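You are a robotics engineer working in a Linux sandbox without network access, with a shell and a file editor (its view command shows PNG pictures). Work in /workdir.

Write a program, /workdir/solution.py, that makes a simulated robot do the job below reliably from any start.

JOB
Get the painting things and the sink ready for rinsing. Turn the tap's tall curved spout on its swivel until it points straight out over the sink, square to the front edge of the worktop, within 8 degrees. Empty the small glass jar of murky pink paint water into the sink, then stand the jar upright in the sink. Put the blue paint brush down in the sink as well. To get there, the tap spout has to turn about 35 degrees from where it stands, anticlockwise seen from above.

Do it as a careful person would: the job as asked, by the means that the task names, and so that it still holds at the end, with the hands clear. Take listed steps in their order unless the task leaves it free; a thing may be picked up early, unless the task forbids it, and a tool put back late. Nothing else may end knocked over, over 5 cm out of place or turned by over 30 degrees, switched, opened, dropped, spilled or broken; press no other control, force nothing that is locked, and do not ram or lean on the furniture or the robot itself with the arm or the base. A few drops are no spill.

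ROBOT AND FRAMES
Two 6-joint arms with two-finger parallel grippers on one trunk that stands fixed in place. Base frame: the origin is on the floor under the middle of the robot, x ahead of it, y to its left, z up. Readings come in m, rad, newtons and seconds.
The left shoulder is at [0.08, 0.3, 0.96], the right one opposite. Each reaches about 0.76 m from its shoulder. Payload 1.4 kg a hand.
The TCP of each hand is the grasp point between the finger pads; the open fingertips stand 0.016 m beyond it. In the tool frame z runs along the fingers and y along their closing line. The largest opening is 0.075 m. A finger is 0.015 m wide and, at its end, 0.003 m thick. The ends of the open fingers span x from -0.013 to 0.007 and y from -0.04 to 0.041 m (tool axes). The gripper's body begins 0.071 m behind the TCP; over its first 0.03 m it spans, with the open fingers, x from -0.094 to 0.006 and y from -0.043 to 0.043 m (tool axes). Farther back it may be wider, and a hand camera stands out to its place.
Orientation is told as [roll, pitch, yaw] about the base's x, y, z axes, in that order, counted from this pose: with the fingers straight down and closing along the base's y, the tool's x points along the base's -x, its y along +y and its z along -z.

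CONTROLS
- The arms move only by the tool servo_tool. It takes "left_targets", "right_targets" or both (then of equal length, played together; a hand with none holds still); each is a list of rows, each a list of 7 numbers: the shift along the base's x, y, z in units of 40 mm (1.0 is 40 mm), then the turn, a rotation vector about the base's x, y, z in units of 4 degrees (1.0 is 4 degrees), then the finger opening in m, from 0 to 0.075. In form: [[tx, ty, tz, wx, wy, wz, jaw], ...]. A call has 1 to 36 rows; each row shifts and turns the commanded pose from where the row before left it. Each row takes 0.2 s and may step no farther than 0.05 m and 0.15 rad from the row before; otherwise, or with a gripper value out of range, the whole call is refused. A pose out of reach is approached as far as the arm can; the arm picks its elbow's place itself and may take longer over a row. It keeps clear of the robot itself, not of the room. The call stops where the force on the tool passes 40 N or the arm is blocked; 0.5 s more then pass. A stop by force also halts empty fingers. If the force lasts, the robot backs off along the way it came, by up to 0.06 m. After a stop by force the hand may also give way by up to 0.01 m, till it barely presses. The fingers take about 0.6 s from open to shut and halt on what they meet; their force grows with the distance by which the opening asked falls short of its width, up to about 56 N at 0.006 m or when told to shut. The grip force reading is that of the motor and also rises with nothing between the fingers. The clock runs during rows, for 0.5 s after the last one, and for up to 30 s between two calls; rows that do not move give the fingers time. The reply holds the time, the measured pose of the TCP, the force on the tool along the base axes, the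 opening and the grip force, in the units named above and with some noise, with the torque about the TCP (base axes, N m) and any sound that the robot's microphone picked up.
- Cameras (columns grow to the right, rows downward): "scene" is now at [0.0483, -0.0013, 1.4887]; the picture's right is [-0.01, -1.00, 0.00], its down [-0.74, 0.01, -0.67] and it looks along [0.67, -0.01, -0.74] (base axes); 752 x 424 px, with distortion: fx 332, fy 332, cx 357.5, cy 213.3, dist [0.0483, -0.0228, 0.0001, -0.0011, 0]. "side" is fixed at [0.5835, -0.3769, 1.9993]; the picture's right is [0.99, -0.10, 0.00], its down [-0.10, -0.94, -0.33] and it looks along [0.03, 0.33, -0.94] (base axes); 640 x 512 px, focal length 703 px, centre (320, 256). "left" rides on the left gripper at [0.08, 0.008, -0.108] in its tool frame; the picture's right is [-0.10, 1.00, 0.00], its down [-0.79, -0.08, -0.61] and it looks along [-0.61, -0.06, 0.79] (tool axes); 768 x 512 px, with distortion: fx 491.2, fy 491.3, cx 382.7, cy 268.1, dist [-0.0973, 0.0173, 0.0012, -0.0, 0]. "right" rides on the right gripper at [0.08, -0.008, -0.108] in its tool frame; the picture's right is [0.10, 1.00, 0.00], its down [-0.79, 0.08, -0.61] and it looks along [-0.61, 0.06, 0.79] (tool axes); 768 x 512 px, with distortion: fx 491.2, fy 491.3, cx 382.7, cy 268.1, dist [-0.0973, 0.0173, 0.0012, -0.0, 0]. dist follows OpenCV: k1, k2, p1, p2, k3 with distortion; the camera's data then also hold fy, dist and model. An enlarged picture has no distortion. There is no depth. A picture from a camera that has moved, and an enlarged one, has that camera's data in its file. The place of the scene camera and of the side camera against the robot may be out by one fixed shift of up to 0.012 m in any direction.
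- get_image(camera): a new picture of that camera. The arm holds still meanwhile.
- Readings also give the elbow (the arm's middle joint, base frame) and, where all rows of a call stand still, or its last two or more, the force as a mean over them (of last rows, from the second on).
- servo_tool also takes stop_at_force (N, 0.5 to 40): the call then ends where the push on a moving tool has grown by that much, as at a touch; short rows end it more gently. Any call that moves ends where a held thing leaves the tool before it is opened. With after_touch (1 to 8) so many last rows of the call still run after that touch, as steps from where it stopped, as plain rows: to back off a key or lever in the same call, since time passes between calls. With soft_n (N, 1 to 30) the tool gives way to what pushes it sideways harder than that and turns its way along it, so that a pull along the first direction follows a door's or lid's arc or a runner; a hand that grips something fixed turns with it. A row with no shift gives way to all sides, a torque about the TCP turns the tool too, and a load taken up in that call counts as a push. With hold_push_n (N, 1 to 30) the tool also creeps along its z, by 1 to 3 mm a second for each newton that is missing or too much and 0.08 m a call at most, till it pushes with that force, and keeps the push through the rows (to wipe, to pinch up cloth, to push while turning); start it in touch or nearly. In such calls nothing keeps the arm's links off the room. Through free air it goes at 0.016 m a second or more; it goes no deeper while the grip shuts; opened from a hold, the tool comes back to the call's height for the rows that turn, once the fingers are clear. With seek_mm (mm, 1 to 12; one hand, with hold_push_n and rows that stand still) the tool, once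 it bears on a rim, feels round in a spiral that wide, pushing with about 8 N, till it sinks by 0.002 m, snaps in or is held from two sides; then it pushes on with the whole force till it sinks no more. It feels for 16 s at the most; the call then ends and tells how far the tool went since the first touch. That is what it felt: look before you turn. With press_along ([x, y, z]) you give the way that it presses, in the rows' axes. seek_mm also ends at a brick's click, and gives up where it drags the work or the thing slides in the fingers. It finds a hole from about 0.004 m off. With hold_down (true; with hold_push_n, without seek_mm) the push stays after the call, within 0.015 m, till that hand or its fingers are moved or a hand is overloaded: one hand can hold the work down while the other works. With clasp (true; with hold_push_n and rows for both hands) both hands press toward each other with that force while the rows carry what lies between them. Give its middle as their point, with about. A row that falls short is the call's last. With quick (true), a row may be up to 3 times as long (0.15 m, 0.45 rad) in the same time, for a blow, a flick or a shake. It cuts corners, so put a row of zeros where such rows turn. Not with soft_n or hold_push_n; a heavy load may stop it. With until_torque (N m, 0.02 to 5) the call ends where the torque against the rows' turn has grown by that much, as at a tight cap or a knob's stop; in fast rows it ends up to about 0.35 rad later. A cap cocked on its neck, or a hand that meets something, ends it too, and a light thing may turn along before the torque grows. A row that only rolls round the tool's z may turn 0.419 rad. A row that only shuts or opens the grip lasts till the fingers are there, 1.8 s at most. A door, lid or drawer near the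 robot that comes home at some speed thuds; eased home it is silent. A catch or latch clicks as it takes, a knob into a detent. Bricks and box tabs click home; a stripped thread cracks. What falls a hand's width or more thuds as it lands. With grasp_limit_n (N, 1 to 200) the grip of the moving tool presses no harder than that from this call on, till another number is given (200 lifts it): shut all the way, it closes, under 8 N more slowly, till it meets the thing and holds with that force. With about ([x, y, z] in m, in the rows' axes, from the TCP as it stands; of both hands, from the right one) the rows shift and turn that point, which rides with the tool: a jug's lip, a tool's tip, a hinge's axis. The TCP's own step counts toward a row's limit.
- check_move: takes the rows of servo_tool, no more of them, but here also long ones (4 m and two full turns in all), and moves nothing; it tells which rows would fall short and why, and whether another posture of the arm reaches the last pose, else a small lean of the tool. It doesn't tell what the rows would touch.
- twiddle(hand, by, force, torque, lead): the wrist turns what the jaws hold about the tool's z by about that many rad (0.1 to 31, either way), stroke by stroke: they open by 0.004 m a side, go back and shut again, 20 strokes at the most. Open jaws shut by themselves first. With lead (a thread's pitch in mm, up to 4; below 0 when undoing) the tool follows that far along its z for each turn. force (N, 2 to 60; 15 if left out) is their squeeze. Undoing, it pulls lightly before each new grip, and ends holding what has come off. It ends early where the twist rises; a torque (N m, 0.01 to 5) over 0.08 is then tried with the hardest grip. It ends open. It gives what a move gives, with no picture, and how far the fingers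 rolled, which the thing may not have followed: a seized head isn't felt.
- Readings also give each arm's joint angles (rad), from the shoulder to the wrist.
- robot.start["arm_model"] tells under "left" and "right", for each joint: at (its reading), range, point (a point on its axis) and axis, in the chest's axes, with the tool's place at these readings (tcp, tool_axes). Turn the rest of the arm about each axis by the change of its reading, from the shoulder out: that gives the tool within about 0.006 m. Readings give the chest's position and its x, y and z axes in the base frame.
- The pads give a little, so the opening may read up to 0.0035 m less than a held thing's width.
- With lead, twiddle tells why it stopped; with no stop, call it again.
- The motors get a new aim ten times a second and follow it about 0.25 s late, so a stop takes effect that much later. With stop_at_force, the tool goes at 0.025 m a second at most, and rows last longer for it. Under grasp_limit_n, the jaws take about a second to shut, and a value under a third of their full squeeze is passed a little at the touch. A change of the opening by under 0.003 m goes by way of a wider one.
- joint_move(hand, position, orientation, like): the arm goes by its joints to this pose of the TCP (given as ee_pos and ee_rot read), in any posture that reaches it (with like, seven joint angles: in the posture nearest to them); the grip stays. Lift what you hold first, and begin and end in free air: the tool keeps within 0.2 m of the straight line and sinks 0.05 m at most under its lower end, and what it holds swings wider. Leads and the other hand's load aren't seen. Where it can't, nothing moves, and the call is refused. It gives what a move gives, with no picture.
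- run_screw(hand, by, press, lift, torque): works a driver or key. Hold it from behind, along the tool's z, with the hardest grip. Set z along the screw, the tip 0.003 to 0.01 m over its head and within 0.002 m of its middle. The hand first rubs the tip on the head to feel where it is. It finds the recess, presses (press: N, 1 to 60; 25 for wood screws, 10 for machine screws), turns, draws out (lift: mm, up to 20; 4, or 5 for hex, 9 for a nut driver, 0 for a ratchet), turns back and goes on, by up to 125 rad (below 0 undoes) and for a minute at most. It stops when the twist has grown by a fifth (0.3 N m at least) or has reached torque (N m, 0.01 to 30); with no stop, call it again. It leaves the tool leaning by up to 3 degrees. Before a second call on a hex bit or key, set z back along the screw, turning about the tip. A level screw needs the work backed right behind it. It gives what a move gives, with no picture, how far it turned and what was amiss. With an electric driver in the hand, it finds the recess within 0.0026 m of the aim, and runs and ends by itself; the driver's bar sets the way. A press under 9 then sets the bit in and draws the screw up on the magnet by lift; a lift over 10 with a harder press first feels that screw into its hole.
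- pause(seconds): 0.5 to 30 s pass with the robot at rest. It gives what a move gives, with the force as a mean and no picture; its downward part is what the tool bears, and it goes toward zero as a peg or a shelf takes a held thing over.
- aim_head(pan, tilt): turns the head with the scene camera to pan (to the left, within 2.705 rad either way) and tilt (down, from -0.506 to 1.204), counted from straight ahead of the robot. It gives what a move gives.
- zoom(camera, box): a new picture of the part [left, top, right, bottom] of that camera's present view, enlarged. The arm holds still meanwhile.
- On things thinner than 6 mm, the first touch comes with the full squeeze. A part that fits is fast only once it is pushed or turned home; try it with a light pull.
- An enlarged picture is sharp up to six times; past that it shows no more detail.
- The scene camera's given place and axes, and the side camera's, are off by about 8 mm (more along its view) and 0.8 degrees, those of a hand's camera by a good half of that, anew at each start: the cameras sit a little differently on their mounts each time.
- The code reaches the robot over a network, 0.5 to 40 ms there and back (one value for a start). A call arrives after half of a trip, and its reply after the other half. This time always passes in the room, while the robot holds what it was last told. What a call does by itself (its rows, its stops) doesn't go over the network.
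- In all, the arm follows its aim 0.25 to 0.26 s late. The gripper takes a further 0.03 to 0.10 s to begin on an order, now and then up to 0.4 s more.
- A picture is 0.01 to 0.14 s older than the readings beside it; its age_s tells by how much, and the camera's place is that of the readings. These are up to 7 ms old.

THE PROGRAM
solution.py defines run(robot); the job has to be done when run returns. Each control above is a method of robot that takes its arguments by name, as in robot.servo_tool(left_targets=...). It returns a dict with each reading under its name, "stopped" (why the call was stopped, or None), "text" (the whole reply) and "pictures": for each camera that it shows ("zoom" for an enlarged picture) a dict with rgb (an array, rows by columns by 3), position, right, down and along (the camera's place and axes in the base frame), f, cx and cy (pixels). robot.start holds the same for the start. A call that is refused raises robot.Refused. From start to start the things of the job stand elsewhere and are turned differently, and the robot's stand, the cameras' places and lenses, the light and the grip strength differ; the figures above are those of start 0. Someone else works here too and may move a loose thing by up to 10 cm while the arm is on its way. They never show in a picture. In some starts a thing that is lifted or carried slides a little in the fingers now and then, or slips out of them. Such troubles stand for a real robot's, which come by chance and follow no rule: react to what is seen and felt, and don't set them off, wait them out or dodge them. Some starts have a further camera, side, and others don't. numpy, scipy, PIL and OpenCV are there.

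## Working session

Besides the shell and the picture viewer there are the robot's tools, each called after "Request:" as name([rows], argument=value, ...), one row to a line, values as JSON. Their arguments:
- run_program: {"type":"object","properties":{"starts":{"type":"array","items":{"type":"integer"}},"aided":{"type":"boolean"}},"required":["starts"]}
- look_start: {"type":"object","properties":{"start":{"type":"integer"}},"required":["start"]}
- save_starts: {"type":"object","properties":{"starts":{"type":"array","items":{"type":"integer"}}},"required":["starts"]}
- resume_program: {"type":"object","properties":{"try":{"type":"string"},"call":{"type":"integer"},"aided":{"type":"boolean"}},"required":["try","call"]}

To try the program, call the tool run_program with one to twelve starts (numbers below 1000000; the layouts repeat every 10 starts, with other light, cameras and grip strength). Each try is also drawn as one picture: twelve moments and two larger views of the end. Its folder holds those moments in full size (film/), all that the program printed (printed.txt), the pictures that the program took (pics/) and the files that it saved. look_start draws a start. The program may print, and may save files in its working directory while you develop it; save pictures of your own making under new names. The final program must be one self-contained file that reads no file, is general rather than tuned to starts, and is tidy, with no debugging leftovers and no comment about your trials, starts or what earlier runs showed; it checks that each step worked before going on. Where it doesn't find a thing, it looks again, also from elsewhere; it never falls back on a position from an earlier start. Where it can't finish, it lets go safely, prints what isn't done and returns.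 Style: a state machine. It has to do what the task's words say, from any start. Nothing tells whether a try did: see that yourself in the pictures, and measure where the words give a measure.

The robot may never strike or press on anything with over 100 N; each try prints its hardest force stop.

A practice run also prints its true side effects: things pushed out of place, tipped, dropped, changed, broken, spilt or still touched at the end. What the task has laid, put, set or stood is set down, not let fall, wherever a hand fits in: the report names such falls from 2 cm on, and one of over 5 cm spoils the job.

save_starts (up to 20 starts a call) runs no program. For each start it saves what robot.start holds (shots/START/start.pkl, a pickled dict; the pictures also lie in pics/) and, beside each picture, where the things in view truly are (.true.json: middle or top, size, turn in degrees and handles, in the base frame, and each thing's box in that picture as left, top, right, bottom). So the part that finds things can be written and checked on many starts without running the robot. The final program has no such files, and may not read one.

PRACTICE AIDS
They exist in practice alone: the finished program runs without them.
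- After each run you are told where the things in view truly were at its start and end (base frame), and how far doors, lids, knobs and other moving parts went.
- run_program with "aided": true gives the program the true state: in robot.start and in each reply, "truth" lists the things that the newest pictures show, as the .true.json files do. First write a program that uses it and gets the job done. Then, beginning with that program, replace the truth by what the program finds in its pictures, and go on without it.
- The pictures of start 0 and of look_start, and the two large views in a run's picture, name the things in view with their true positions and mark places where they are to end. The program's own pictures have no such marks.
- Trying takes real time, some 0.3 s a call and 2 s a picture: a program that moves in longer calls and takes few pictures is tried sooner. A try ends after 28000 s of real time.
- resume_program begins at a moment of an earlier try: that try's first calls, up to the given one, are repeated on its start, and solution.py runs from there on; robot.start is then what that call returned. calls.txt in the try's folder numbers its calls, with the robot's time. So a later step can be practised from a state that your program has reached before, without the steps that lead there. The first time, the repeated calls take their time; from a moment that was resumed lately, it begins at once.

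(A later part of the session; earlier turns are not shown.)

```bash
cd /workdir && sed -n 1010,1493p solution.py
```

```text
    floor = np.column_stack(combinations(np.linspace(-0.15, 0.15, 13), np.linspace(-0.19, 0.19, 15), [FLOOR_Z]))
    top = np.column_stack(combinations(np.linspace(-0.3, 0.1, 9), np.linspace(-0.6, 0.6, 25), [WORKTOP_Z]))
    spout = np.vstack([spout_line(angle) for angle in (-0.6, 0.0, 0.6)])
    joints, shown = lookouts(arm, room, np.vstack([floor, top[inside_bowl(top, BOWL_TOP) < 0], spout]), rng)
    for _ in range(4):
        best = shown.sum(1).argmax()
        shown = shown & ~shown[best]
        yield joints[best]


def plan_calibration(arm, room, rng):
    """The posture whose picture of the sink tells the most about the arm's errors."""
    joints, shown = lookouts(arm, room, SINK_OUTLINE.points, rng)

    def gain(k):
        pixels, normals = SINK_OUTLINE.in_view(arm.view_at(arm.camera, joints[k], arm.error))
        views = [arm.view_at(arm.camera, joints[k], arm.error + 1e-5 * step) for step in np.eye(15)]
        effect = np.array([((view.project(SINK_OUTLINE.points) - pixels) * normals).sum(1)[shown[k]] for view in views])
        information = np.linalg.slogdet(np.eye(15) + arm.doubt @ effect @ effect.T / 1e-9)[1]
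        return information - length(joints[k] - arm.joints)

    return joints[max(np.argsort(-shown.sum(1))[:60], key=gain)]


def plan_withdrawal(arm, room):
    """Poses that draw the open fingers off whatever lies between them, upward if there is room."""
    position, axes = arm.pose
    ways = -heading(np.radians(np.arange(-90, 91, 10)))[:, [1, 2, 0]] @ axes.T
    return best_way(arm, room, position + times([0.05, 0.075, 0.1], ways[:, None]), axes, arm.hand, ways[:, 2])


def plan_swing(arm, room):
    """Poses: before the nozzle, round it along its arc as far toward straight as the arm can, and off it."""
    skew, lean, height, short, left_over = combinations(np.radians([-15, 0, 15]), np.radians(np.arange(70, 121, 5)),
                                                        [0.014, 0.03], np.linspace(0, 0.009, 4), np.linspace(0, 0.7, 8))
    angles = np.linspace(room.spout, left_over * room.spout, 8, axis=1)[:, np.r_[0, 0:8, 7]]
    nozzle = TAP - 2 * BEND_RADIUS * heading(angles) + times(NOZZLE_Z + height[:, None], UP)
    yaw = bearing(nozzle - arm.shoulder) + skew[:, None]
    positions = nozzle - times(np.r_[0.06, np.zeros(8), 0.06] + short[:, None], heading(yaw))
    liking = -1.0 * (left_over > 0) - 2 * left_over - 200 * short - 0.1 * (np.abs(lean - np.pi / 2) + np.abs(skew))
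    return best_way(arm, room, positions, tool_axes(yaw, lean[:, None]), palm_balls(OPEN), liking)


def pinch_poses(rims, yaw, side, heights, lean=PINCH_LEAN):
    """Poses astride a jar's left (side 1) or right (-1) wall, with the fingertips at heights over the rim."""
    tips = [0.013, side * 0.028, 0] + times(heights, [0, -side * np.tan(PINCH_BANK), 1])
    axes = tool_axes(yaw, lean, side * PINCH_BANK)
    return rims + apply(turn(times(yaw, UP)), tips) - FINGERTIP * axes[..., 2], axes


def pinched_jar(side, lean=PINCH_LEAN):
    """The jar in tool axes."""
    position, axes = pinch_poses(0.0, 0.0, side, -PINCH_DEPTH, lean)
    return Jar(-position @ axes, UP @ axes)


def plan_jar_pick(arm, room, side):
    """Poses: looking down on the rim, just over it, astride the wall, and lifted."""
    rim, (yaw, steeper) = room.jar.rim, combinations(np.radians(np.arange(-120, 121, 5)), [0.3, 0.2, 0.1, 0.0])
    poses = pinch_poses(rim + times([0, 0, 0, 0.03], UP), yaw[:, None], side, [0.035, 0.018] + [-PINCH_DEPTH] * 2,
                        PINCH_LEAN - np.outer(steeper, [1, 0, 0, 0]))
    liking = 4 * steeper - 0.1 * np.abs(yaw - bearing(rim - arm.shoulder))
    return best_way(arm, room.without_jar(), *poses, hand_balls(PINCH_GAP), liking)


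def plan_pour(arm, room, pick, side):
    """Poses: five that carry the jar from its pick over the bowl, and ten that tip it away from the fingers."""
    room, jar, rng = room.without_jar(), pinched_jar(side), np.random.default_rng(0)
    hand, (position, axes) = np.vstack([hand_balls(0.01), jar.balls()]), pick[-1]

    def way(guesses):
        """A guess gives the rim's place and the swing before and after tipping, and a skew of the lip."""
        over, end = np.moveaxis(guesses[:, :8].reshape(-1, 2, 4) * [0.1, 0.15, 0.05, 1.5] + [0, 0, 1.03, 0], 1, 0)
        part = np.linspace(0.2, 1, 5)
        rims = times(1 - part, position + axes @ jar.rim) + times(part, over[:, None, :3])
        upright = turn(times(np.outer(over[:, 3], part), UP)) @ axes
        carry = arm.joints_for(rims - upright @ jar.rim, upright)
        hinge = heading(bearing(axes @ jar.rim) + np.pi / 2 + 0.5 * guesses[:, 8])
        tipped = turn(times(end[:, 3], UP)) @ turn(POUR_TILT * hinge) @ axes
        tip = np.linspace(carry[:, -1], arm.joints_for(end[:, :3] - tipped @ jar.rim, tipped), 11, axis=1)
        return np.hstack([carry, tip[:, 1:]])

    def judge(joints):
        positions, turned = arm.pose_at(joints, arm.error)
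        mouth = turned @ jar.axis
        lip = positions + turned @ jar.rim + RIM_RADIUS * unit(np.cross(mouth, np.cross(mouth, UP)))
        aim = np.minimum(inside_bowl(lip, BOWL_TOP), inside_bowl(lip + 0.06 * mouth, BOWL_TOP))
        pouring = np.minimum((aim - 0.05) / 0.035, (length(lip - positions) - 0.05) / 0.007)
        ease = np.min([arm.model.slack(joints) / 0.1, arm.clearance(joints, room, hand) / 0.015,
                       np.where(mouth[..., 2] < 0.9, pouring, np.inf)], axis=(0, 2))
        height = np.average(lip[..., 2], axis=1, weights=0.3 + np.exp(-4 * mouth[..., 2] ** 2))
        return ease, -4 * np.exp(-1.5 * ease) - 8 * height - 0.05 * np.ptp(joints, axis=1).sum(1)

    guesses = rng.uniform(-1, 1, (1500, 9))
    for rounds, keep in ((0, 200), (50, 80), (80, 1)):
        guesses = evolve(lambda crowd: judge(way(crowd))[1], guesses, rounds, rng)[:keep]
    return Way(arm, *arm.pose_at(way(guesses)[0], arm.error), *np.ravel(judge(way(guesses))))


def plan_jar_stand(arm, room, side, lean=PINCH_LEAN):
    """Poses: over a spot of the bowl's floor that leaves room for the brush, just over it, down, and off."""
    x, y, yaw = combinations(np.linspace(-0.09, 0.1, 9), np.linspace(-0.14, 0.14, 13),
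                             np.radians(np.arange(-110, 111, 10)))
    foot = np.column_stack([x, y, 0 * x + FLOOR_Z])
    flat = length(foot - DRAIN) > DRAIN_RADIUS + JAR_RADIUS + 0.014
    poses = pinch_poses(foot[flat, None] + times(JAR_HEIGHT + np.array([0.08, 0.025, 0, 0]), UP), yaw[flat, None],
                        side, [-PINCH_DEPTH] * 3 + [0.03], lean)
    liking = 2 * np.minimum(length(foot[flat] - [-0.05, 0.03, FLOOR_Z]), 0.2)
    return best_way(arm, room.without_jar(), *poses, hand_balls(PINCH_GAP), liking)


def brush_poses(middles, yaw, bank, hold, heights):
    """Poses with the fingertips at heights over brushes that lie along yaw.

    A hold gives the lean of the fingers and how far the brush's middle lies ahead of them.
    """
    lean, ahead = hold
    axes = tool_axes(yaw, lean, bank)
    tips = np.array(list(itertools.product((-0.007, FINGER_EDGE), (-0.006, 0.006), [FINGERTIP])))
    down = middles - ahead * heading(yaw) - 0.012 * axes[:, :, 2] * [1, 1, 0] - times((axes[:, 2] @ tips.T).min(1), UP)
    return down[:, None] + times(heights, UP), axes[:, None]


def plan_brush_pick(arm, room, brush, hold):
    """Poses: over the brush, just over it, round it, and lifted."""
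    flip, bank = combinations([0, np.pi], np.radians(np.arange(-16, 17, 4)))
    poses = brush_poses(brush.middle, brush.direction + flip, bank, hold, [0.08, 0.02, 0, 0.04])
    return best_way(arm, room, *poses, palm_balls(BRUSH_GAP), -8 * bank ** 2 - np.square(hold) @ [0.3, 300])


def plan_brush_lay(arm, room, hold):
    """Poses: over a free place of the bowl's floor, just over it, down, and off."""
    x, y, yaw, bank = combinations(np.linspace(-0.09, 0.06, 7), np.linspace(-0.14, 0.14, 11),
                                   np.radians(np.arange(-105, 106, 15)), np.radians(np.arange(-30, 31, 10)))
    middle = np.column_stack([x, y, 0 * x + FLOOR_Z])
    line = middle[:, None] + times(np.linspace(-0.5, 0.5, 9) * BRUSH_LENGTH, heading(yaw)[:, None])
    free = (room.distance(line + 0.03 * UP).min(1) > 0.029) & (length(middle - DRAIN) > DRAIN_RADIUS + 0.015)
    liking = -1.5 * bank ** 2 - 0.6 * (line[..., 0].min(1) < -0.045)
    poses = brush_poses(middle[free], yaw[free], bank[free], hold, [0.07, 0.018, 0, 0.06])
    return best_way(arm, room, *poses, palm_balls(BRUSH_GAP), liking[free])


def plan_brush_moves(arms, room, brush):
    """Picks of the brush, each with its lay: in the sink or, for the other hand, on the worktop between the two."""
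    edge = [(WORKTOP_FRONT + DECK_FRONT) / 2, np.mean([arm.shoulder[1] for arm in arms]), WORKTOP_Z]
    grips = list(itertools.product(arms, itertools.product(BRUSH_LEANS, [0.0, 0.028])))
    picks = [plan_brush_pick(arm, room, brush, hold) for arm, hold in grips]
    relays = [plan_brush_pick(arm, room, Brush(np.array(edge), np.pi / 2), hold) for arm, hold in grips]
    lays = [plan_brush_lay(arm, room, hold) for arm, hold in grips]
    onward = max(map(Way.leading_to, relays, lays), key=lambda way: way.worth)
    options = {pick.leading_to(lay): lay for pick, lay in zip(picks, lays)}
    options.update({pick.leading_to(relay, onward).liked(-0.5): relay for pick, relay in zip(picks, relays)})
    return options


def plan_brush_turns(arms, room, brush):
    """Strokes that push an end of the brush aside, liked by the grips they allow. Poses: over, down, across, up."""
    for end, side in itertools.product((1, -1), repeat=2):
        along, across = times([end, side], heading(brush.direction + np.array([0, np.pi / 2])))
        spot, stroke = brush.middle + 0.05 * along, times([-0.025, -0.025, 0.05, 0.04], across)
        turned = Brush(brush.middle + 0.02 * across, brush.direction + end * side * np.radians(30))
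        if on_worktop(turned.middle, 0.05) and inside_bowl(turned.middle, BOWL_TOP) < -0.05:
            gain = max(way.worth for way in plan_brush_moves(arms, room, turned)) - across[0]
            yaw, lean, bank = combinations(np.linspace(-2, 2, 17), BRUSH_LEANS, np.linspace(-0.75, 0.75, 7))
            positions, axes = brush_poses(spot, yaw, bank, (lean, 0.0), [0.06, 0, 0, 0.06])
            for arm in arms:
                yield best_way(arm, room, positions + stroke, axes, palm_balls(0.01), gain - 3 * axes[:, 0, 2, 2])


# ---------------------------------------------------------------------------------------------
# The job
# ---------------------------------------------------------------------------------------------

class State(Enum):
    RAISE_ARMS = auto()
    FIND_SINK = auto()
    SURVEY = auto()
    SEARCH = auto()
    CALIBRATE = auto()
    TURN_SPOUT = auto()
    PICK_JAR = auto()
    EMPTY_JAR = auto()
    STAND_JAR = auto()
    PICK_BRUSH = auto()
    TURN_BRUSH = auto()
    LAY_BRUSH = auto()
    RECOVER = auto()
    GIVE_UP = auto()
    DONE = auto()


class Job:
    """Each state is a method of the same name that returns the next state.

    SURVEY follows every step: it looks at the result and goes on to the first step that is not done.
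    A Setback in a step leads to RECOVER, which frees the hand and goes back to SURVEY.
    """

    AFTER_SETBACK = {State.RAISE_ARMS: State.RAISE_ARMS, State.FIND_SINK: State.FIND_SINK, State.GIVE_UP: State.DONE}
    MOST_VISITS = {State.RAISE_ARMS: 2, State.FIND_SINK: 2, State.SURVEY: 30, State.RECOVER: 15}

    def __init__(self, robot):
        self.robot, self.rng = robot, np.random.default_rng(0)
        self.head, self.arms = Head(robot), [Arm(robot, "left"), Arm(robot, "right")]
        self.room = Room(0.0, [])
        self.pan = self.overview = None                 # the head's place for a survey, and its picture
        self.spout = self.jar = self.brush = None       # what has been seen since the last survey began
        self.arm = None                                 # the arm at work
        self.pick = self.pour = self.lay = None         # its ways with the thing that it takes
        self.side = None                                # the side of the jar that it pinches
        self.poured = False                             # whether the jar has been tipped over the sink

    def run(self):
        state, visits = State.RAISE_ARMS, Counter()
        while state is not State.DONE:
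            visits[state] += 1
            if visits[state] > self.MOST_VISITS.get(state, 7):
                state = State.GIVE_UP
            try:
                state = getattr(self, state.name.lower())()
            except (Setback, self.robot.Refused) as setback:
                print(f"{state.name}: {setback}")
                state = self.AFTER_SETBACK.get(state, State.RECOVER)

    # Getting to know the room.

    def raise_arms(self):
        """Lift both hands above the worktop and park them at the sides, clear of the head's view."""
        for arm in self.arms:
            arm.calibrate_camera(View(self.robot.start["pictures"][arm.side]))
            arm.rise()
            arm.move(np.linspace(arm.goal, arm.PARKED, 12), arm.BRISK)
        return State.FIND_SINK

    def find_sink(self):
        if not any(self.head.aim(pan) for pan in (self.robot.start["head pan, tilt"][0], 0.0, -0.4, 0.4)):
            raise Setback("the sink is not in sight")
        self.pan = bearing([0, 0.15, 0] - self.head.base)
        for arm in self.arms:
            arm.error[6:9] = self.head.base
        return State.SURVEY

    def survey(self):
        """With the arms parked, look where the spout, the jar, the brush and other things are."""
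        for arm in self.arms:
            arm.park(self.room)
        self.arm = self.spout = self.jar = self.brush = None
        if not any(self.head.aim(self.pan + change) for change in (0.0, -0.15, 0.15)):
            raise Setback("the sink is not in sight")
        self.overview = self.head.look()
        self._find_things(self.overview, self.head.zoom)
        self._find_clutter()
        return self._next_step()

    def search(self):
        """Look from other places, with the head and then the hands, for what the survey missed."""
        for view, zoom in self._other_views():
            self._find_things(view, zoom)
            if self._next_step() is not State.SEARCH:
                for arm in self.arms:
                    arm.park(self.room)
                self._find_clutter()
                return self._next_step()
        return State.GIVE_UP

    def calibrate(self):
        arm = self.arm = next(arm for arm in self.arms if not arm.calibrated)
        for _ in range(8):
            arm.travel(plan_calibration(arm, self.room, self.rng), self.room)
            view = arm.look()
            arm.calibrate_camera(view)
            arm.calibrate_joints(view)
            if arm.calibrated:
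                break
        return State.SURVEY

    def _other_views(self):
        for change in (0.45, -0.45):
            if self.head.aim(self.pan + change):
                yield self.head.look(), self.head.zoom
        for arm in self.arms:
            for joints in plan_search(arm, self.room, self.rng):
                arm.travel(joints, self.room)
                view = arm.look()
                yield view, lambda point, radius: view
            arm.park(self.room)

    def _find_things(self, view, zoom):
        """Look for whatever has not been seen yet. zoom(point, radius) gives a closer view."""
        if self.spout is None and view.shows(spout_line(0.0)).all():
            self.spout = find_spout(zoom(TAP + [-BEND_RADIUS, 0, BEND_Z], 0.2))
        self.jar = self.jar or find_jar(view, zoom, self.room.jar)
        self.brush = self.brush or find_brush(view)
        if self.brush is None and view.shows(DRAIN):
            self.brush = find_brush(zoom(DRAIN, 0.25))
        self.room.spout = self.room.spout if self.spout is None else self.spout
        self.room.jar = self.jar or self.room.jar

    def _find_clutter(self):
        known = [thing.balls() for thing in (self.jar, self.brush) if thing]
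        known += [balls_at(*arm.balls(arm.PARKED, arm.hand)) for arm in self.arms]
        self.room.posts = find_clutter(self.overview, np.vstack(known))

    def _steps_left(self):
        """The steps that are not seen to be done, in their order, each with the state that begins it."""
        steps = [("turn the spout straight", State.TURN_SPOUT, self.spout, lambda spout: abs(spout) < STRAIGHT),
                 ("empty the jar into the sink", State.PICK_JAR, self.jar, self._emptied),
                 ("stand the jar in the sink", State.PICK_JAR, self.jar, lambda jar: jar.in_sink),
                 ("put the brush in the sink", State.PICK_BRUSH, self.brush, lambda brush: brush.in_sink)]
        return {words: State.SEARCH if thing is None else state
                for words, state, thing, done in steps if thing is None or not done(thing)}

    def _next_step(self):
        if not all(arm.calibrated for arm in self.arms):
            return State.CALIBRATE
        return next(iter(self._steps_left().values()), State.DONE)

    # The steps.

    def turn_spout(self):
        """Grip the nozzle lightly and lead it round the swivel."""
        swing = choose([plan_swing(arm, self.room) for arm in self.arms], "reach the spout")
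        arm = self.arm = swing.arm
        arm.travel(swing.first_joints, self.room)
        arm.follow(*swing[1])
        arm.settle(0.003)
        arm.grip(force=20)
        if abs(arm.gap - 2 * TUBE_RADIUS) > 0.009:
            raise Setback("the fingers missed the spout")
        arm.follow(*swing[2:-1], arm.SLOW)
        arm.settle(0.003, most=0.2)
        arm.let_go()
        arm.follow(*swing[-1])
        self.room.spout = bearing(TAP - swing.positions[-2])
        return State.SURVEY

    def pick_jar(self):
        """Check the jar's place from close by, pinch its wall and carry it to where the pour begins."""
        options = {}
        for arm, side in itertools.product(self.arms, (1, -1)):
            pick, stand = plan_jar_pick(arm, self.room, side), plan_jar_stand(arm, self.room, side)
            if pick.leading_to(stand).ease > 0:
                pour = plan_pour(arm, self.room, pick, side)
                options[pick.leading_to(pour, stand)] = side, pour
        self.pick = choose(options, "take the jar")
        self.side, self.pour = options[self.pick]
        arm = self.arm = self.pick.arm
        arm.open(PINCH_GAP)
        arm.travel(self.pick.first_joints, self.room)
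        rim = fit_rim(arm.look(), self.jar.rim, (0.035, 0.035, 0.008), least=0.6)
        if rim is None or length(rim - self.jar.rim) > 0.025:
            raise Setback("the jar is not where it was")
        self.pick = self.pick.shifted(rim - self.jar.rim)
        arm.follow(*self.pick[1], arm.STEADY)
        arm.follow(*self.pick[2], arm.SLOW)
        arm.settle(0.002, most=0.03)
        arm.grip()
        if not LEAST_PINCH < arm.gap < 0.016 or (self.jar.full and not self._holds_water()):
            raise Setback("the fingers missed the jar's wall")
        arm.load = pinched_jar(self.side).balls()
        arm.follow(*self.pick[3], arm.SLOW, EMPTY_WEIGHT if self._emptied(self.jar) else FULL_WEIGHT)
        self._check_pinch()
        arm.settle(0.008)
        arm.follow(*self.pour[:5], arm.STEADY)
        self._check_pinch()
        return State.STAND_JAR if self._emptied(self.jar) else State.EMPTY_JAR

    def empty_jar(self):
        """Tip the jar over the bowl, let it drain, right it and look that the water is gone."""
        arm = self.arm
        arm.follow(*self.pour[5:9])
        arm.follow(*self.pour[9:], arm.STEADY, EMPTY_WEIGHT)
        self.robot.pause(seconds=2.5)
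        self.poured = True
        arm.follow(*self.pour[:3:-1], arm.BRISK)
        if self._holds_water():
            raise Setback("water is left in the jar")
        return State.STAND_JAR

    def stand_jar(self):
        """Stand the jar down, leaning the hand less by as much as the jar has pivoted in the fingers."""
        arm = self.arm
        leans = PINCH_LEAN - PIVOT_PER_GAP * np.linspace(arm.first_gap - arm.gap, 0, 3)
        options = {plan_jar_stand(arm, self.room, self.side, lean).liked(-5 * lean): lean for lean in leans}
        stand = choose(options, "stand the jar in the sink")
        self.room.jar = pinched_jar(self.side, options[stand]).carried(*stand[2])
        self._set_down(stand, self.room.without_jar())
        return State.SURVEY

    def pick_brush(self):
        """Check the brush's place from close by, grip its handle and lift it."""
        options = plan_brush_moves(self.arms, self.room, self.brush)
        if not any(way.possible for way in options):
            return State.TURN_BRUSH
        self.pick = choose(options, "take the brush")
        self.lay = options[self.pick]
        arm = self.arm = self.pick.arm
        arm.open(BRUSH_GAP)
        arm.travel(self.pick.first_joints, self.room)
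        arm.follow(*self.pick[1])
        self._aim_at_brush()
        arm.follow(*self.pick[2], arm.SLOW)
        arm.settle(most=0.025)
        self._aim_at_brush()
        arm.grip()
        if not 0.002 < arm.gap < 0.012:
            raise Setback("the fingers missed the brush")
        position, axes = arm.pose
        self.brush.direction = bearing(np.cross(axes[:, 1], UP))
        arm.load = balls_at((self.brush.balls()[::3, :3] - position) @ axes, 0.008)
        arm.follow(*self.pick[3], arm.SLOW)
        return State.LAY_BRUSH

    def turn_brush(self):
        """With the fingertips, push round a brush that lies too awkwardly for a grip."""
        stroke = choose(plan_brush_turns(self.arms, self.room, self.brush), "reach the brush")
        arm = self.arm = stroke.arm
        arm.open(0.006)
        arm.travel(stroke.first_joints, self.room)
        for k in (1, 2, 3):
            arm.follow(*stroke[k], arm.SLOW)
        return State.SURVEY

    def lay_brush(self):
        self._set_down(self.lay, self.room, opening=0.018)
        return State.SURVEY

    def _emptied(self, jar):
        return self.poured and not jar.full

    def _check_pinch(self):
        if self.arm.gap < LEAST_PINCH:
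            raise Setback("the jar slides in the fingers")

    def _holds_water(self):
        view = self.arm.look()
        return shows_water(view, pinched_jar(self.side).carried(*self.arm.pose), self.arm.hidden_pixels())

    def _aim_at_brush(self):
        shift = fit_brush(self.arm.look(), self.brush)
        if shift is None:
            raise Setback("the brush is not where it was")
        self.pick, self.brush.middle = self.pick.shifted(shift), self.brush.middle + shift

    def _set_down(self, way, room, opening=None):
        """Set down what the hand holds by a way of four poses: over a place, just over it, down, and off."""
        arm = self.arm
        arm.travel(way.first_joints, room)
        arm.follow(*way[1:3], arm.SLOW)
        arm.follow(*way[2], weight=0.0)
        arm.settle(0.007, most=0.02)
        if arm.pose[0][2] > way.positions[2, 2] + 0.05:
            raise Setback("the hand does not get down")
        arm.let_go(opening)
        arm.follow(*way[3], arm.SLOW)

    # When something goes wrong.

    def recover(self):
        """Put back what the hand still holds, open it and draw it back."""
        if self.arm and self.arm.holds:
            self.arm.put_back()
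            self.room.jar = self.jar
        self._free_hand()
        return State.SURVEY

    def give_up(self):
        """Say what is left to do, set down what the hand holds and draw the hand back."""
        print("Not seen to be done:", "; ".join(self._steps_left()))
        if self.arm and self.arm.holds:
            self.arm.lower(self.room.without_jar())
        self._free_hand()
        return State.DONE

    def _free_hand(self):
        if self.arm:
            self.arm.open()
            withdrawal = plan_withdrawal(self.arm, self.room)
            if withdrawal.ease > 0:
                self.arm.follow(*withdrawal[:])


def run(robot):
    Job(robot).run()
```

```bash
cd /workdir && for d in runs/043_*; do echo "$d: $(ls $d/pics | grep png | grep -v zoom | sed 's/.png//' | tail -n 14 | tr '\n' ' ')"; done
```

```text
runs/043_start178887: 039_scene 044_right 047_right 050_right 053_right 058_scene 082_scene 088_right 098_right 108_right 120_scene 127_left 133_left 148_scene 
runs/043_start289998: 044_right 047_right 052_scene 075_scene 096_scene 102_right 111_right 121_right 137_scene 143_right 150_scene 156_right 163_right 179_scene 
runs/043_start301110: 033_scene 038_right 041_right 044_right 047_right 052_scene 075_scene 081_right 091_right 104_right 116_scene 123_right 129_right 144_scene 
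runs/043_start390009: 033_scene 038_right 041_right 044_right 047_right 052_scene 073_scene 079_right 089_right 100_right 112_scene 118_right 125_right 139_scene 
runs/043_start412221: 044_right 047_right 052_scene 073_scene 079_right 089_right 100_scene 106_right 111_right 121_right 133_scene 139_right 146_right 161_scene 
runs/043_start461118: 075_scene 094_scene 100_right 109_right 119_right 131_scene 137_right 144_right 159_scene 165_scene 166_scene 170_scene 171_scene 174_left 
runs/043_start523332: 036_scene 041_right 044_right 047_right 050_right 055_scene 079_scene 085_right 095_right 105_right 117_scene 123_right 130_right 145_scene 
runs/043_start572224: 033_scene 038_right 041_right 044_right 047_right 052_scene 076_scene 082_left 092_left 105_left 117_scene 123_left 127_left 142_scene 
runs/043_start634443: 033_scene 038_right 041_right 044_right 047_right 052_scene 071_scene 077_right 087_right 098_right 110_scene 116_right 123_right 138_scene 
runs/043_start745554: 033_scene 038_right 041_right 044_right 047_right 052_scene 076_scene 082_left 092_left 104_left 116_scene 123_left 130_left 146_scene 
runs/043_start856665: 044_right 047_right 052_scene 081_scene 087_right 097_right 107_right 119_scene 125_left 129_left 143_scene 149_right 156_right 172_scene 
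runs/043_start967776: 033_scene 038_right 041_right 044_right 047_right 052_scene 075_scene 081_right 091_right 102_right 114_scene 121_right 127_right 142_scene 
```

```bash
cd /workdir && cat > dev/t71.py <<'E'
import cv2,numpy as np
P={301110:('091_right','104_right'),412221:('111_right','121_right'),523332:('095_right','105_right'),634443:('087_right','098_right'),745554:('092_left','104_left'),856665:('097_right','107_right'),967776:('091_right','102_right'),178887:('098_right','108_right'),289998:('111_right','121_right'),390009:('089_right','100_right'),461118:('109_right','119_right'),572224:('092_left','105_left')}
ims=[]
for s,ns in P.items():
    im=np.hstack([cv2.resize(cv2.imread(f'runs/043_start{s}/pics/{n}.png'),(270,180),interpolation=cv2.INTER_AREA) for n in ns])
    cv2.putText(im,str(s),(3,18),0,0.6,(0,255,255),1); ims.append(im)
cv2.imwrite('v/pour043.png',np.vstack([np.hstack(ims[i:i+3]) for i in range(0,12,3)]))
E
python dev/t71.py; sed -n 88,141p runs/043_start856665/calls.txt | cut -c1-160; echo; sed -n 112,147p runs/043_start461118/calls.txt | cut -c1-160
```

```text
88 262.5 s servo_tool
89 269.8 s servo_tool
90 270.6 s joint_move
91 272.3 s servo_tool
92 272.3 s get_image
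93 272.3 s zoom
94 272.5 s zoom
95 275.6 s servo_tool
96 280.9 s servo_tool
97 283.2 s servo_tool
98 283.3 s get_image
99 285.6 s servo_tool
100 287.1 s servo_tool
101 287.1 s get_image
102 288.9 s servo_tool
103 292.0 s servo_tool
104 297.2 s servo_tool
105 302.8 s servo_tool
106 304.3 s servo_tool
107 306.0 s servo_tool
108 307.7 s servo_tool
109 310.8 s servo_tool
110 318.3 s servo_tool
111 319.1 s joint_move
112 321.0 s servo_tool
113 321.0 s get_image
114 321.0 s zoom
115 321.1 s zoom
116 324.3 s servo_tool
117 331.6 s servo_tool
118 334.2 s servo_tool
119 334.2 s get_image
120 336.5 s servo_tool
121 338.0 s servo_tool
122 339.6 s servo_tool
123 341.1 s servo_tool
124 342.6 s servo_tool
125 342.6 s get_image
126 344.3 s servo_tool
127 347.5 s servo_tool
128 352.9 s servo_tool
129 357.2 s servo_tool
130 358.7 s servo_tool
131 360.2 s servo_tool
132 362.1 s servo_tool
133 363.9 s servo_tool
134 367.8 s servo_tool
135 376.1 s servo_tool
136 376.8 s servo_tool
137 377.6 s joint_move
138 379.5 s servo_tool
139 379.5 s get_image
140 379.5 s zoom
141 379.7 s zoom

112 317.2 s servo_tool
113 318.7 s servo_tool
114 320.2 s servo_tool
115 321.7 s servo_tool
116 321.7 s get_image
117 323.5 s servo_tool
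118 326.8 s servo_tool
119 332.2 s servo_tool
120 336.6 s servo_tool
121 338.1 s servo_tool
122 339.6 s servo_tool
123 341.1 s servo_tool
124 342.8 s servo_tool
125 346.7 s servo_tool
126 354.9 s servo_tool
127 355.6 s joint_move
128 357.5 s servo_tool
129 357.5 s get_image
130 357.5 s zoom
131 357.7 s zoom
132 358.1 s zoom
133 359.6 s aim_head
134 360.6 s pause
135 360.6 s get_image
136 362.8 s get_image
137 362.9 s zoom
138 364.5 s aim_head
139 365.5 s pause
140 365.5 s get_image
141 367.6 s get_image
142 367.8 s zoom
143 375.1 s servo_tool
144 375.1 s get_image
145 382.6 s servo_tool
146 383.3 s joint_move
147 384.8 s servo_tool
```

View /workdir/v/pour043.png

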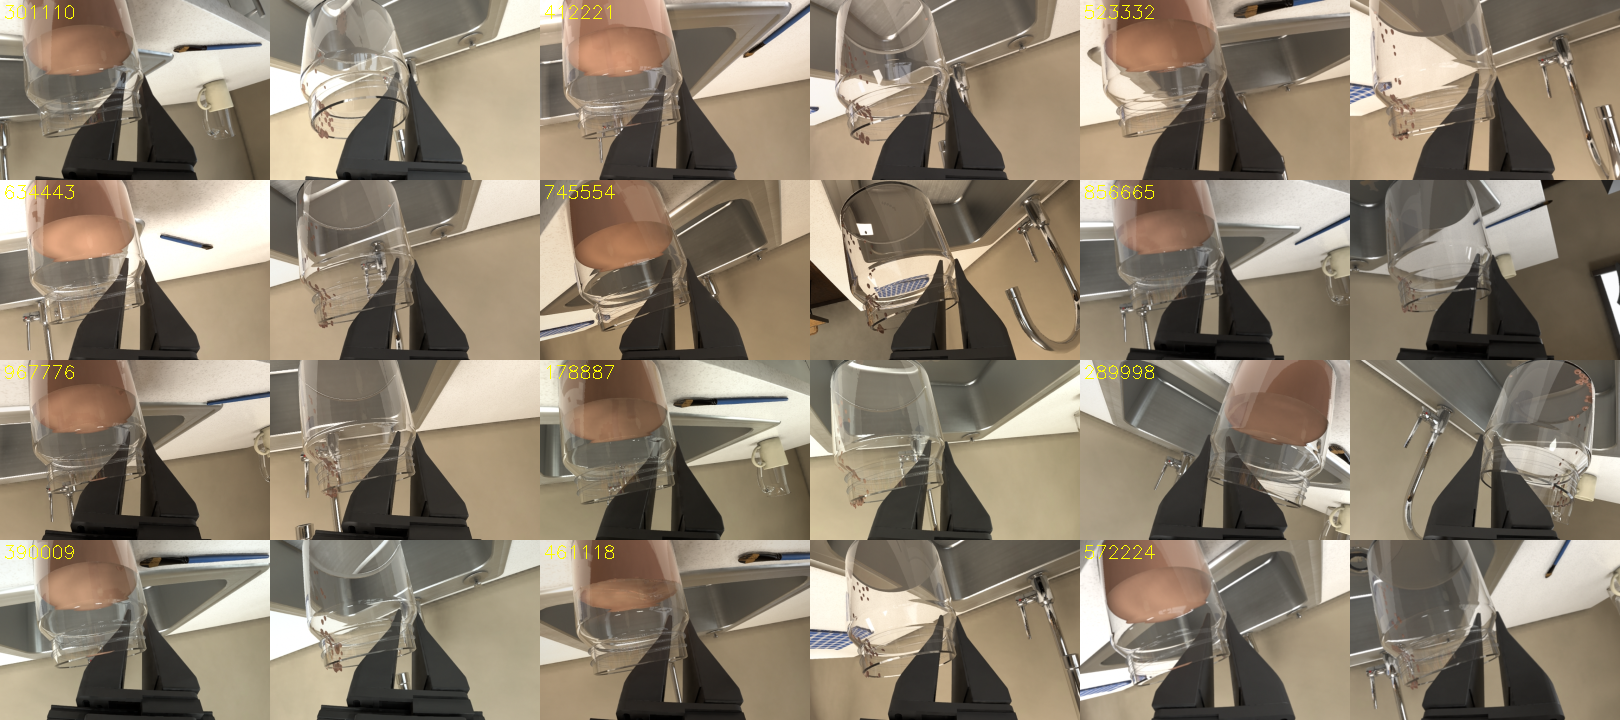

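View /workdir/runs/043_start856665/film.png

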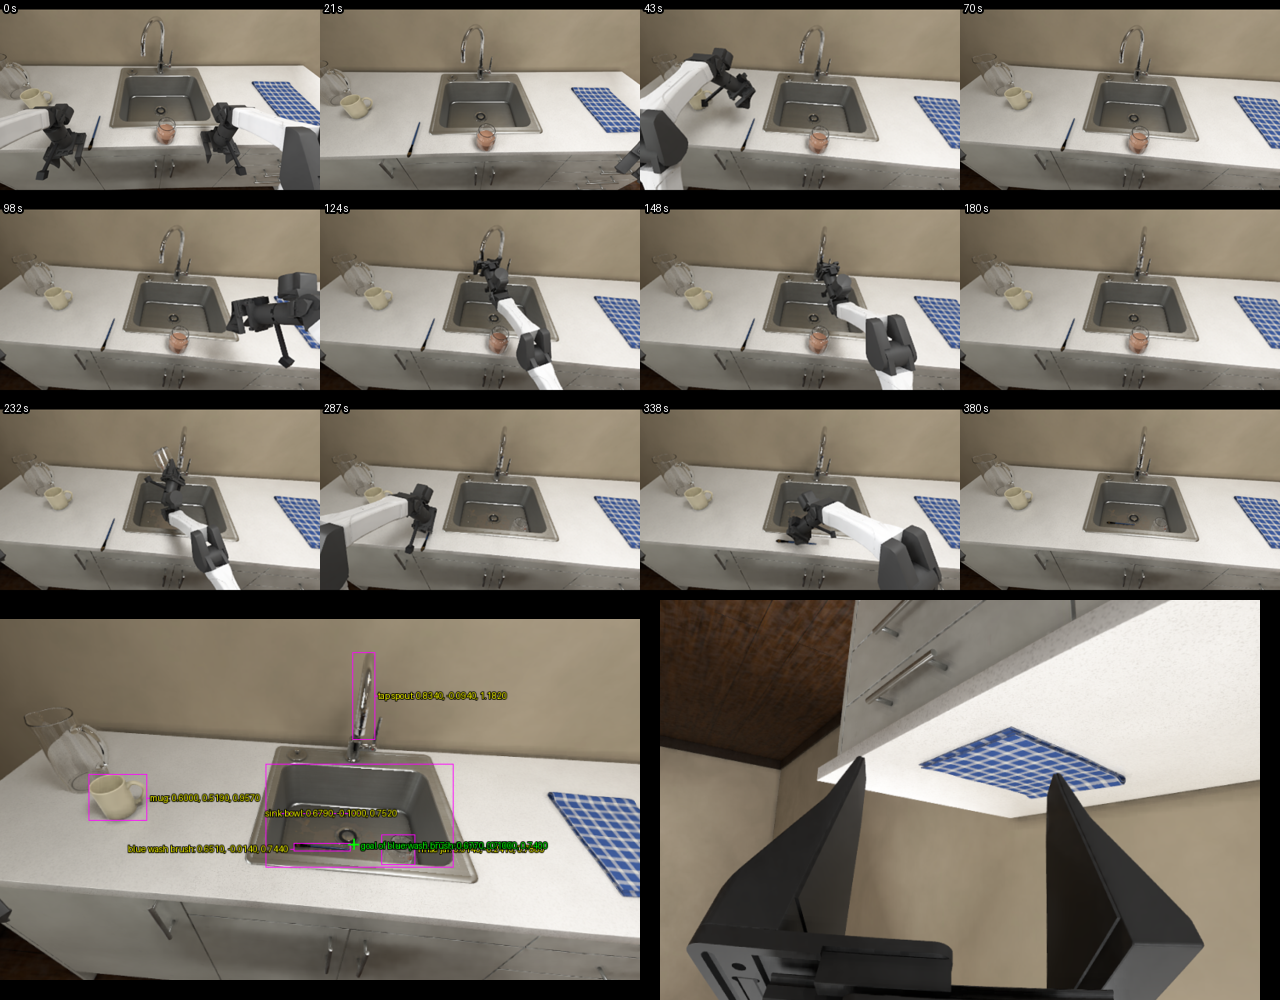

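```bash
cd /workdir && python -c "
import cv2,numpy as np
d='runs/043_start289998/pics/'
ims=[cv2.resize(cv2.imread(d+n+'.png'),(752,424)) for n in ('137_scene','143_right','150_scene','179_scene')]
cv2.imwrite('v/brush289998.png',np.vstack([np.hstack(ims[:2]),np.hstack(ims[2:])]))"; cmp solution.py runs/043_start289998/solution.py && echo "solution.py is the tested file"; grep -nE "open\(['\"]|pickle|imwrite|imread|truth|import os|import json" solution.py
```

```text
solution.py is the tested file
```

View /workdir/v/brush289998.png

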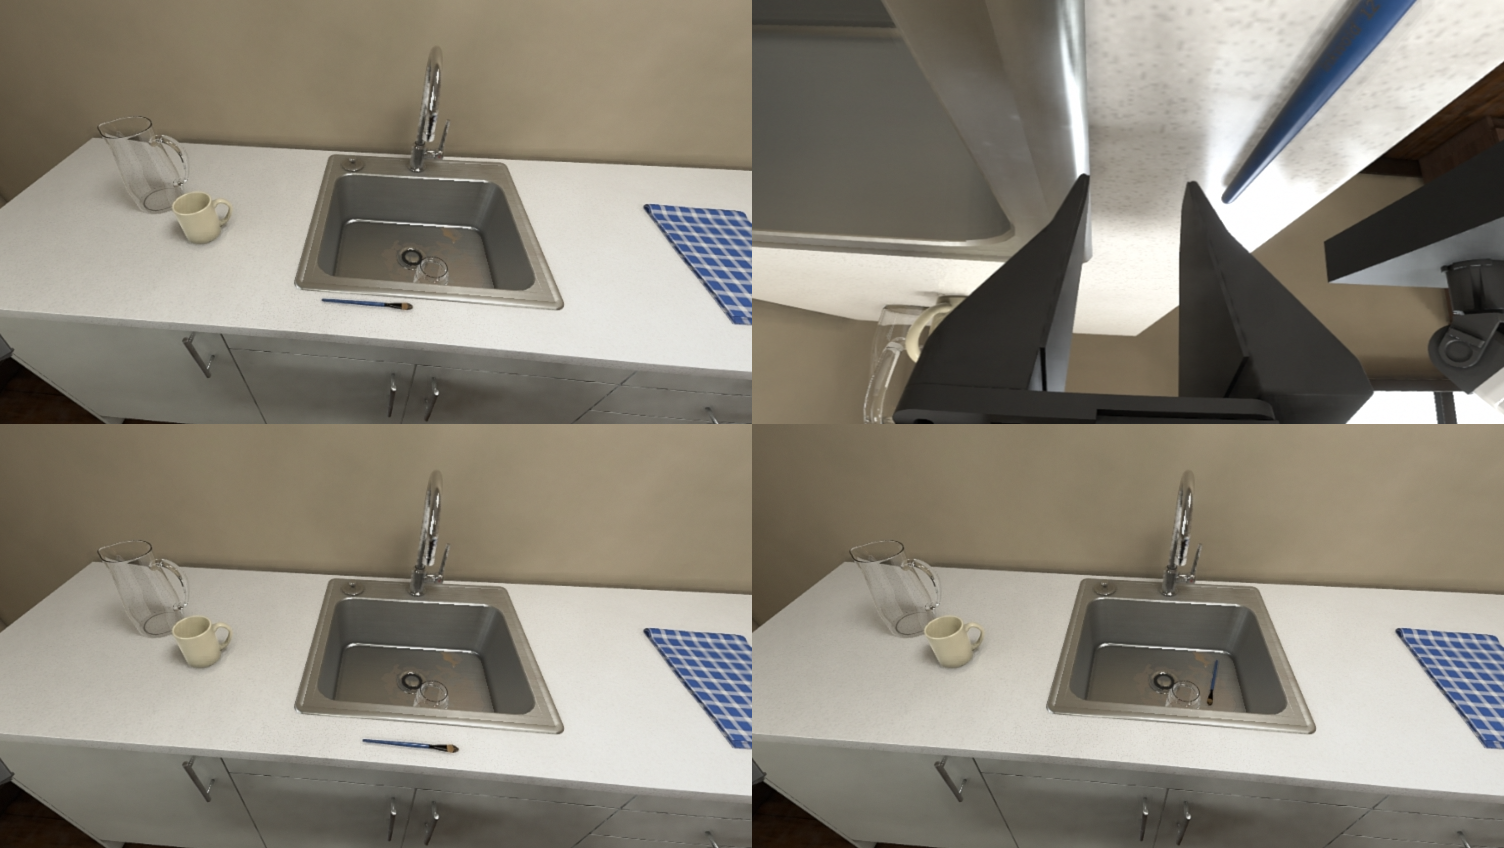

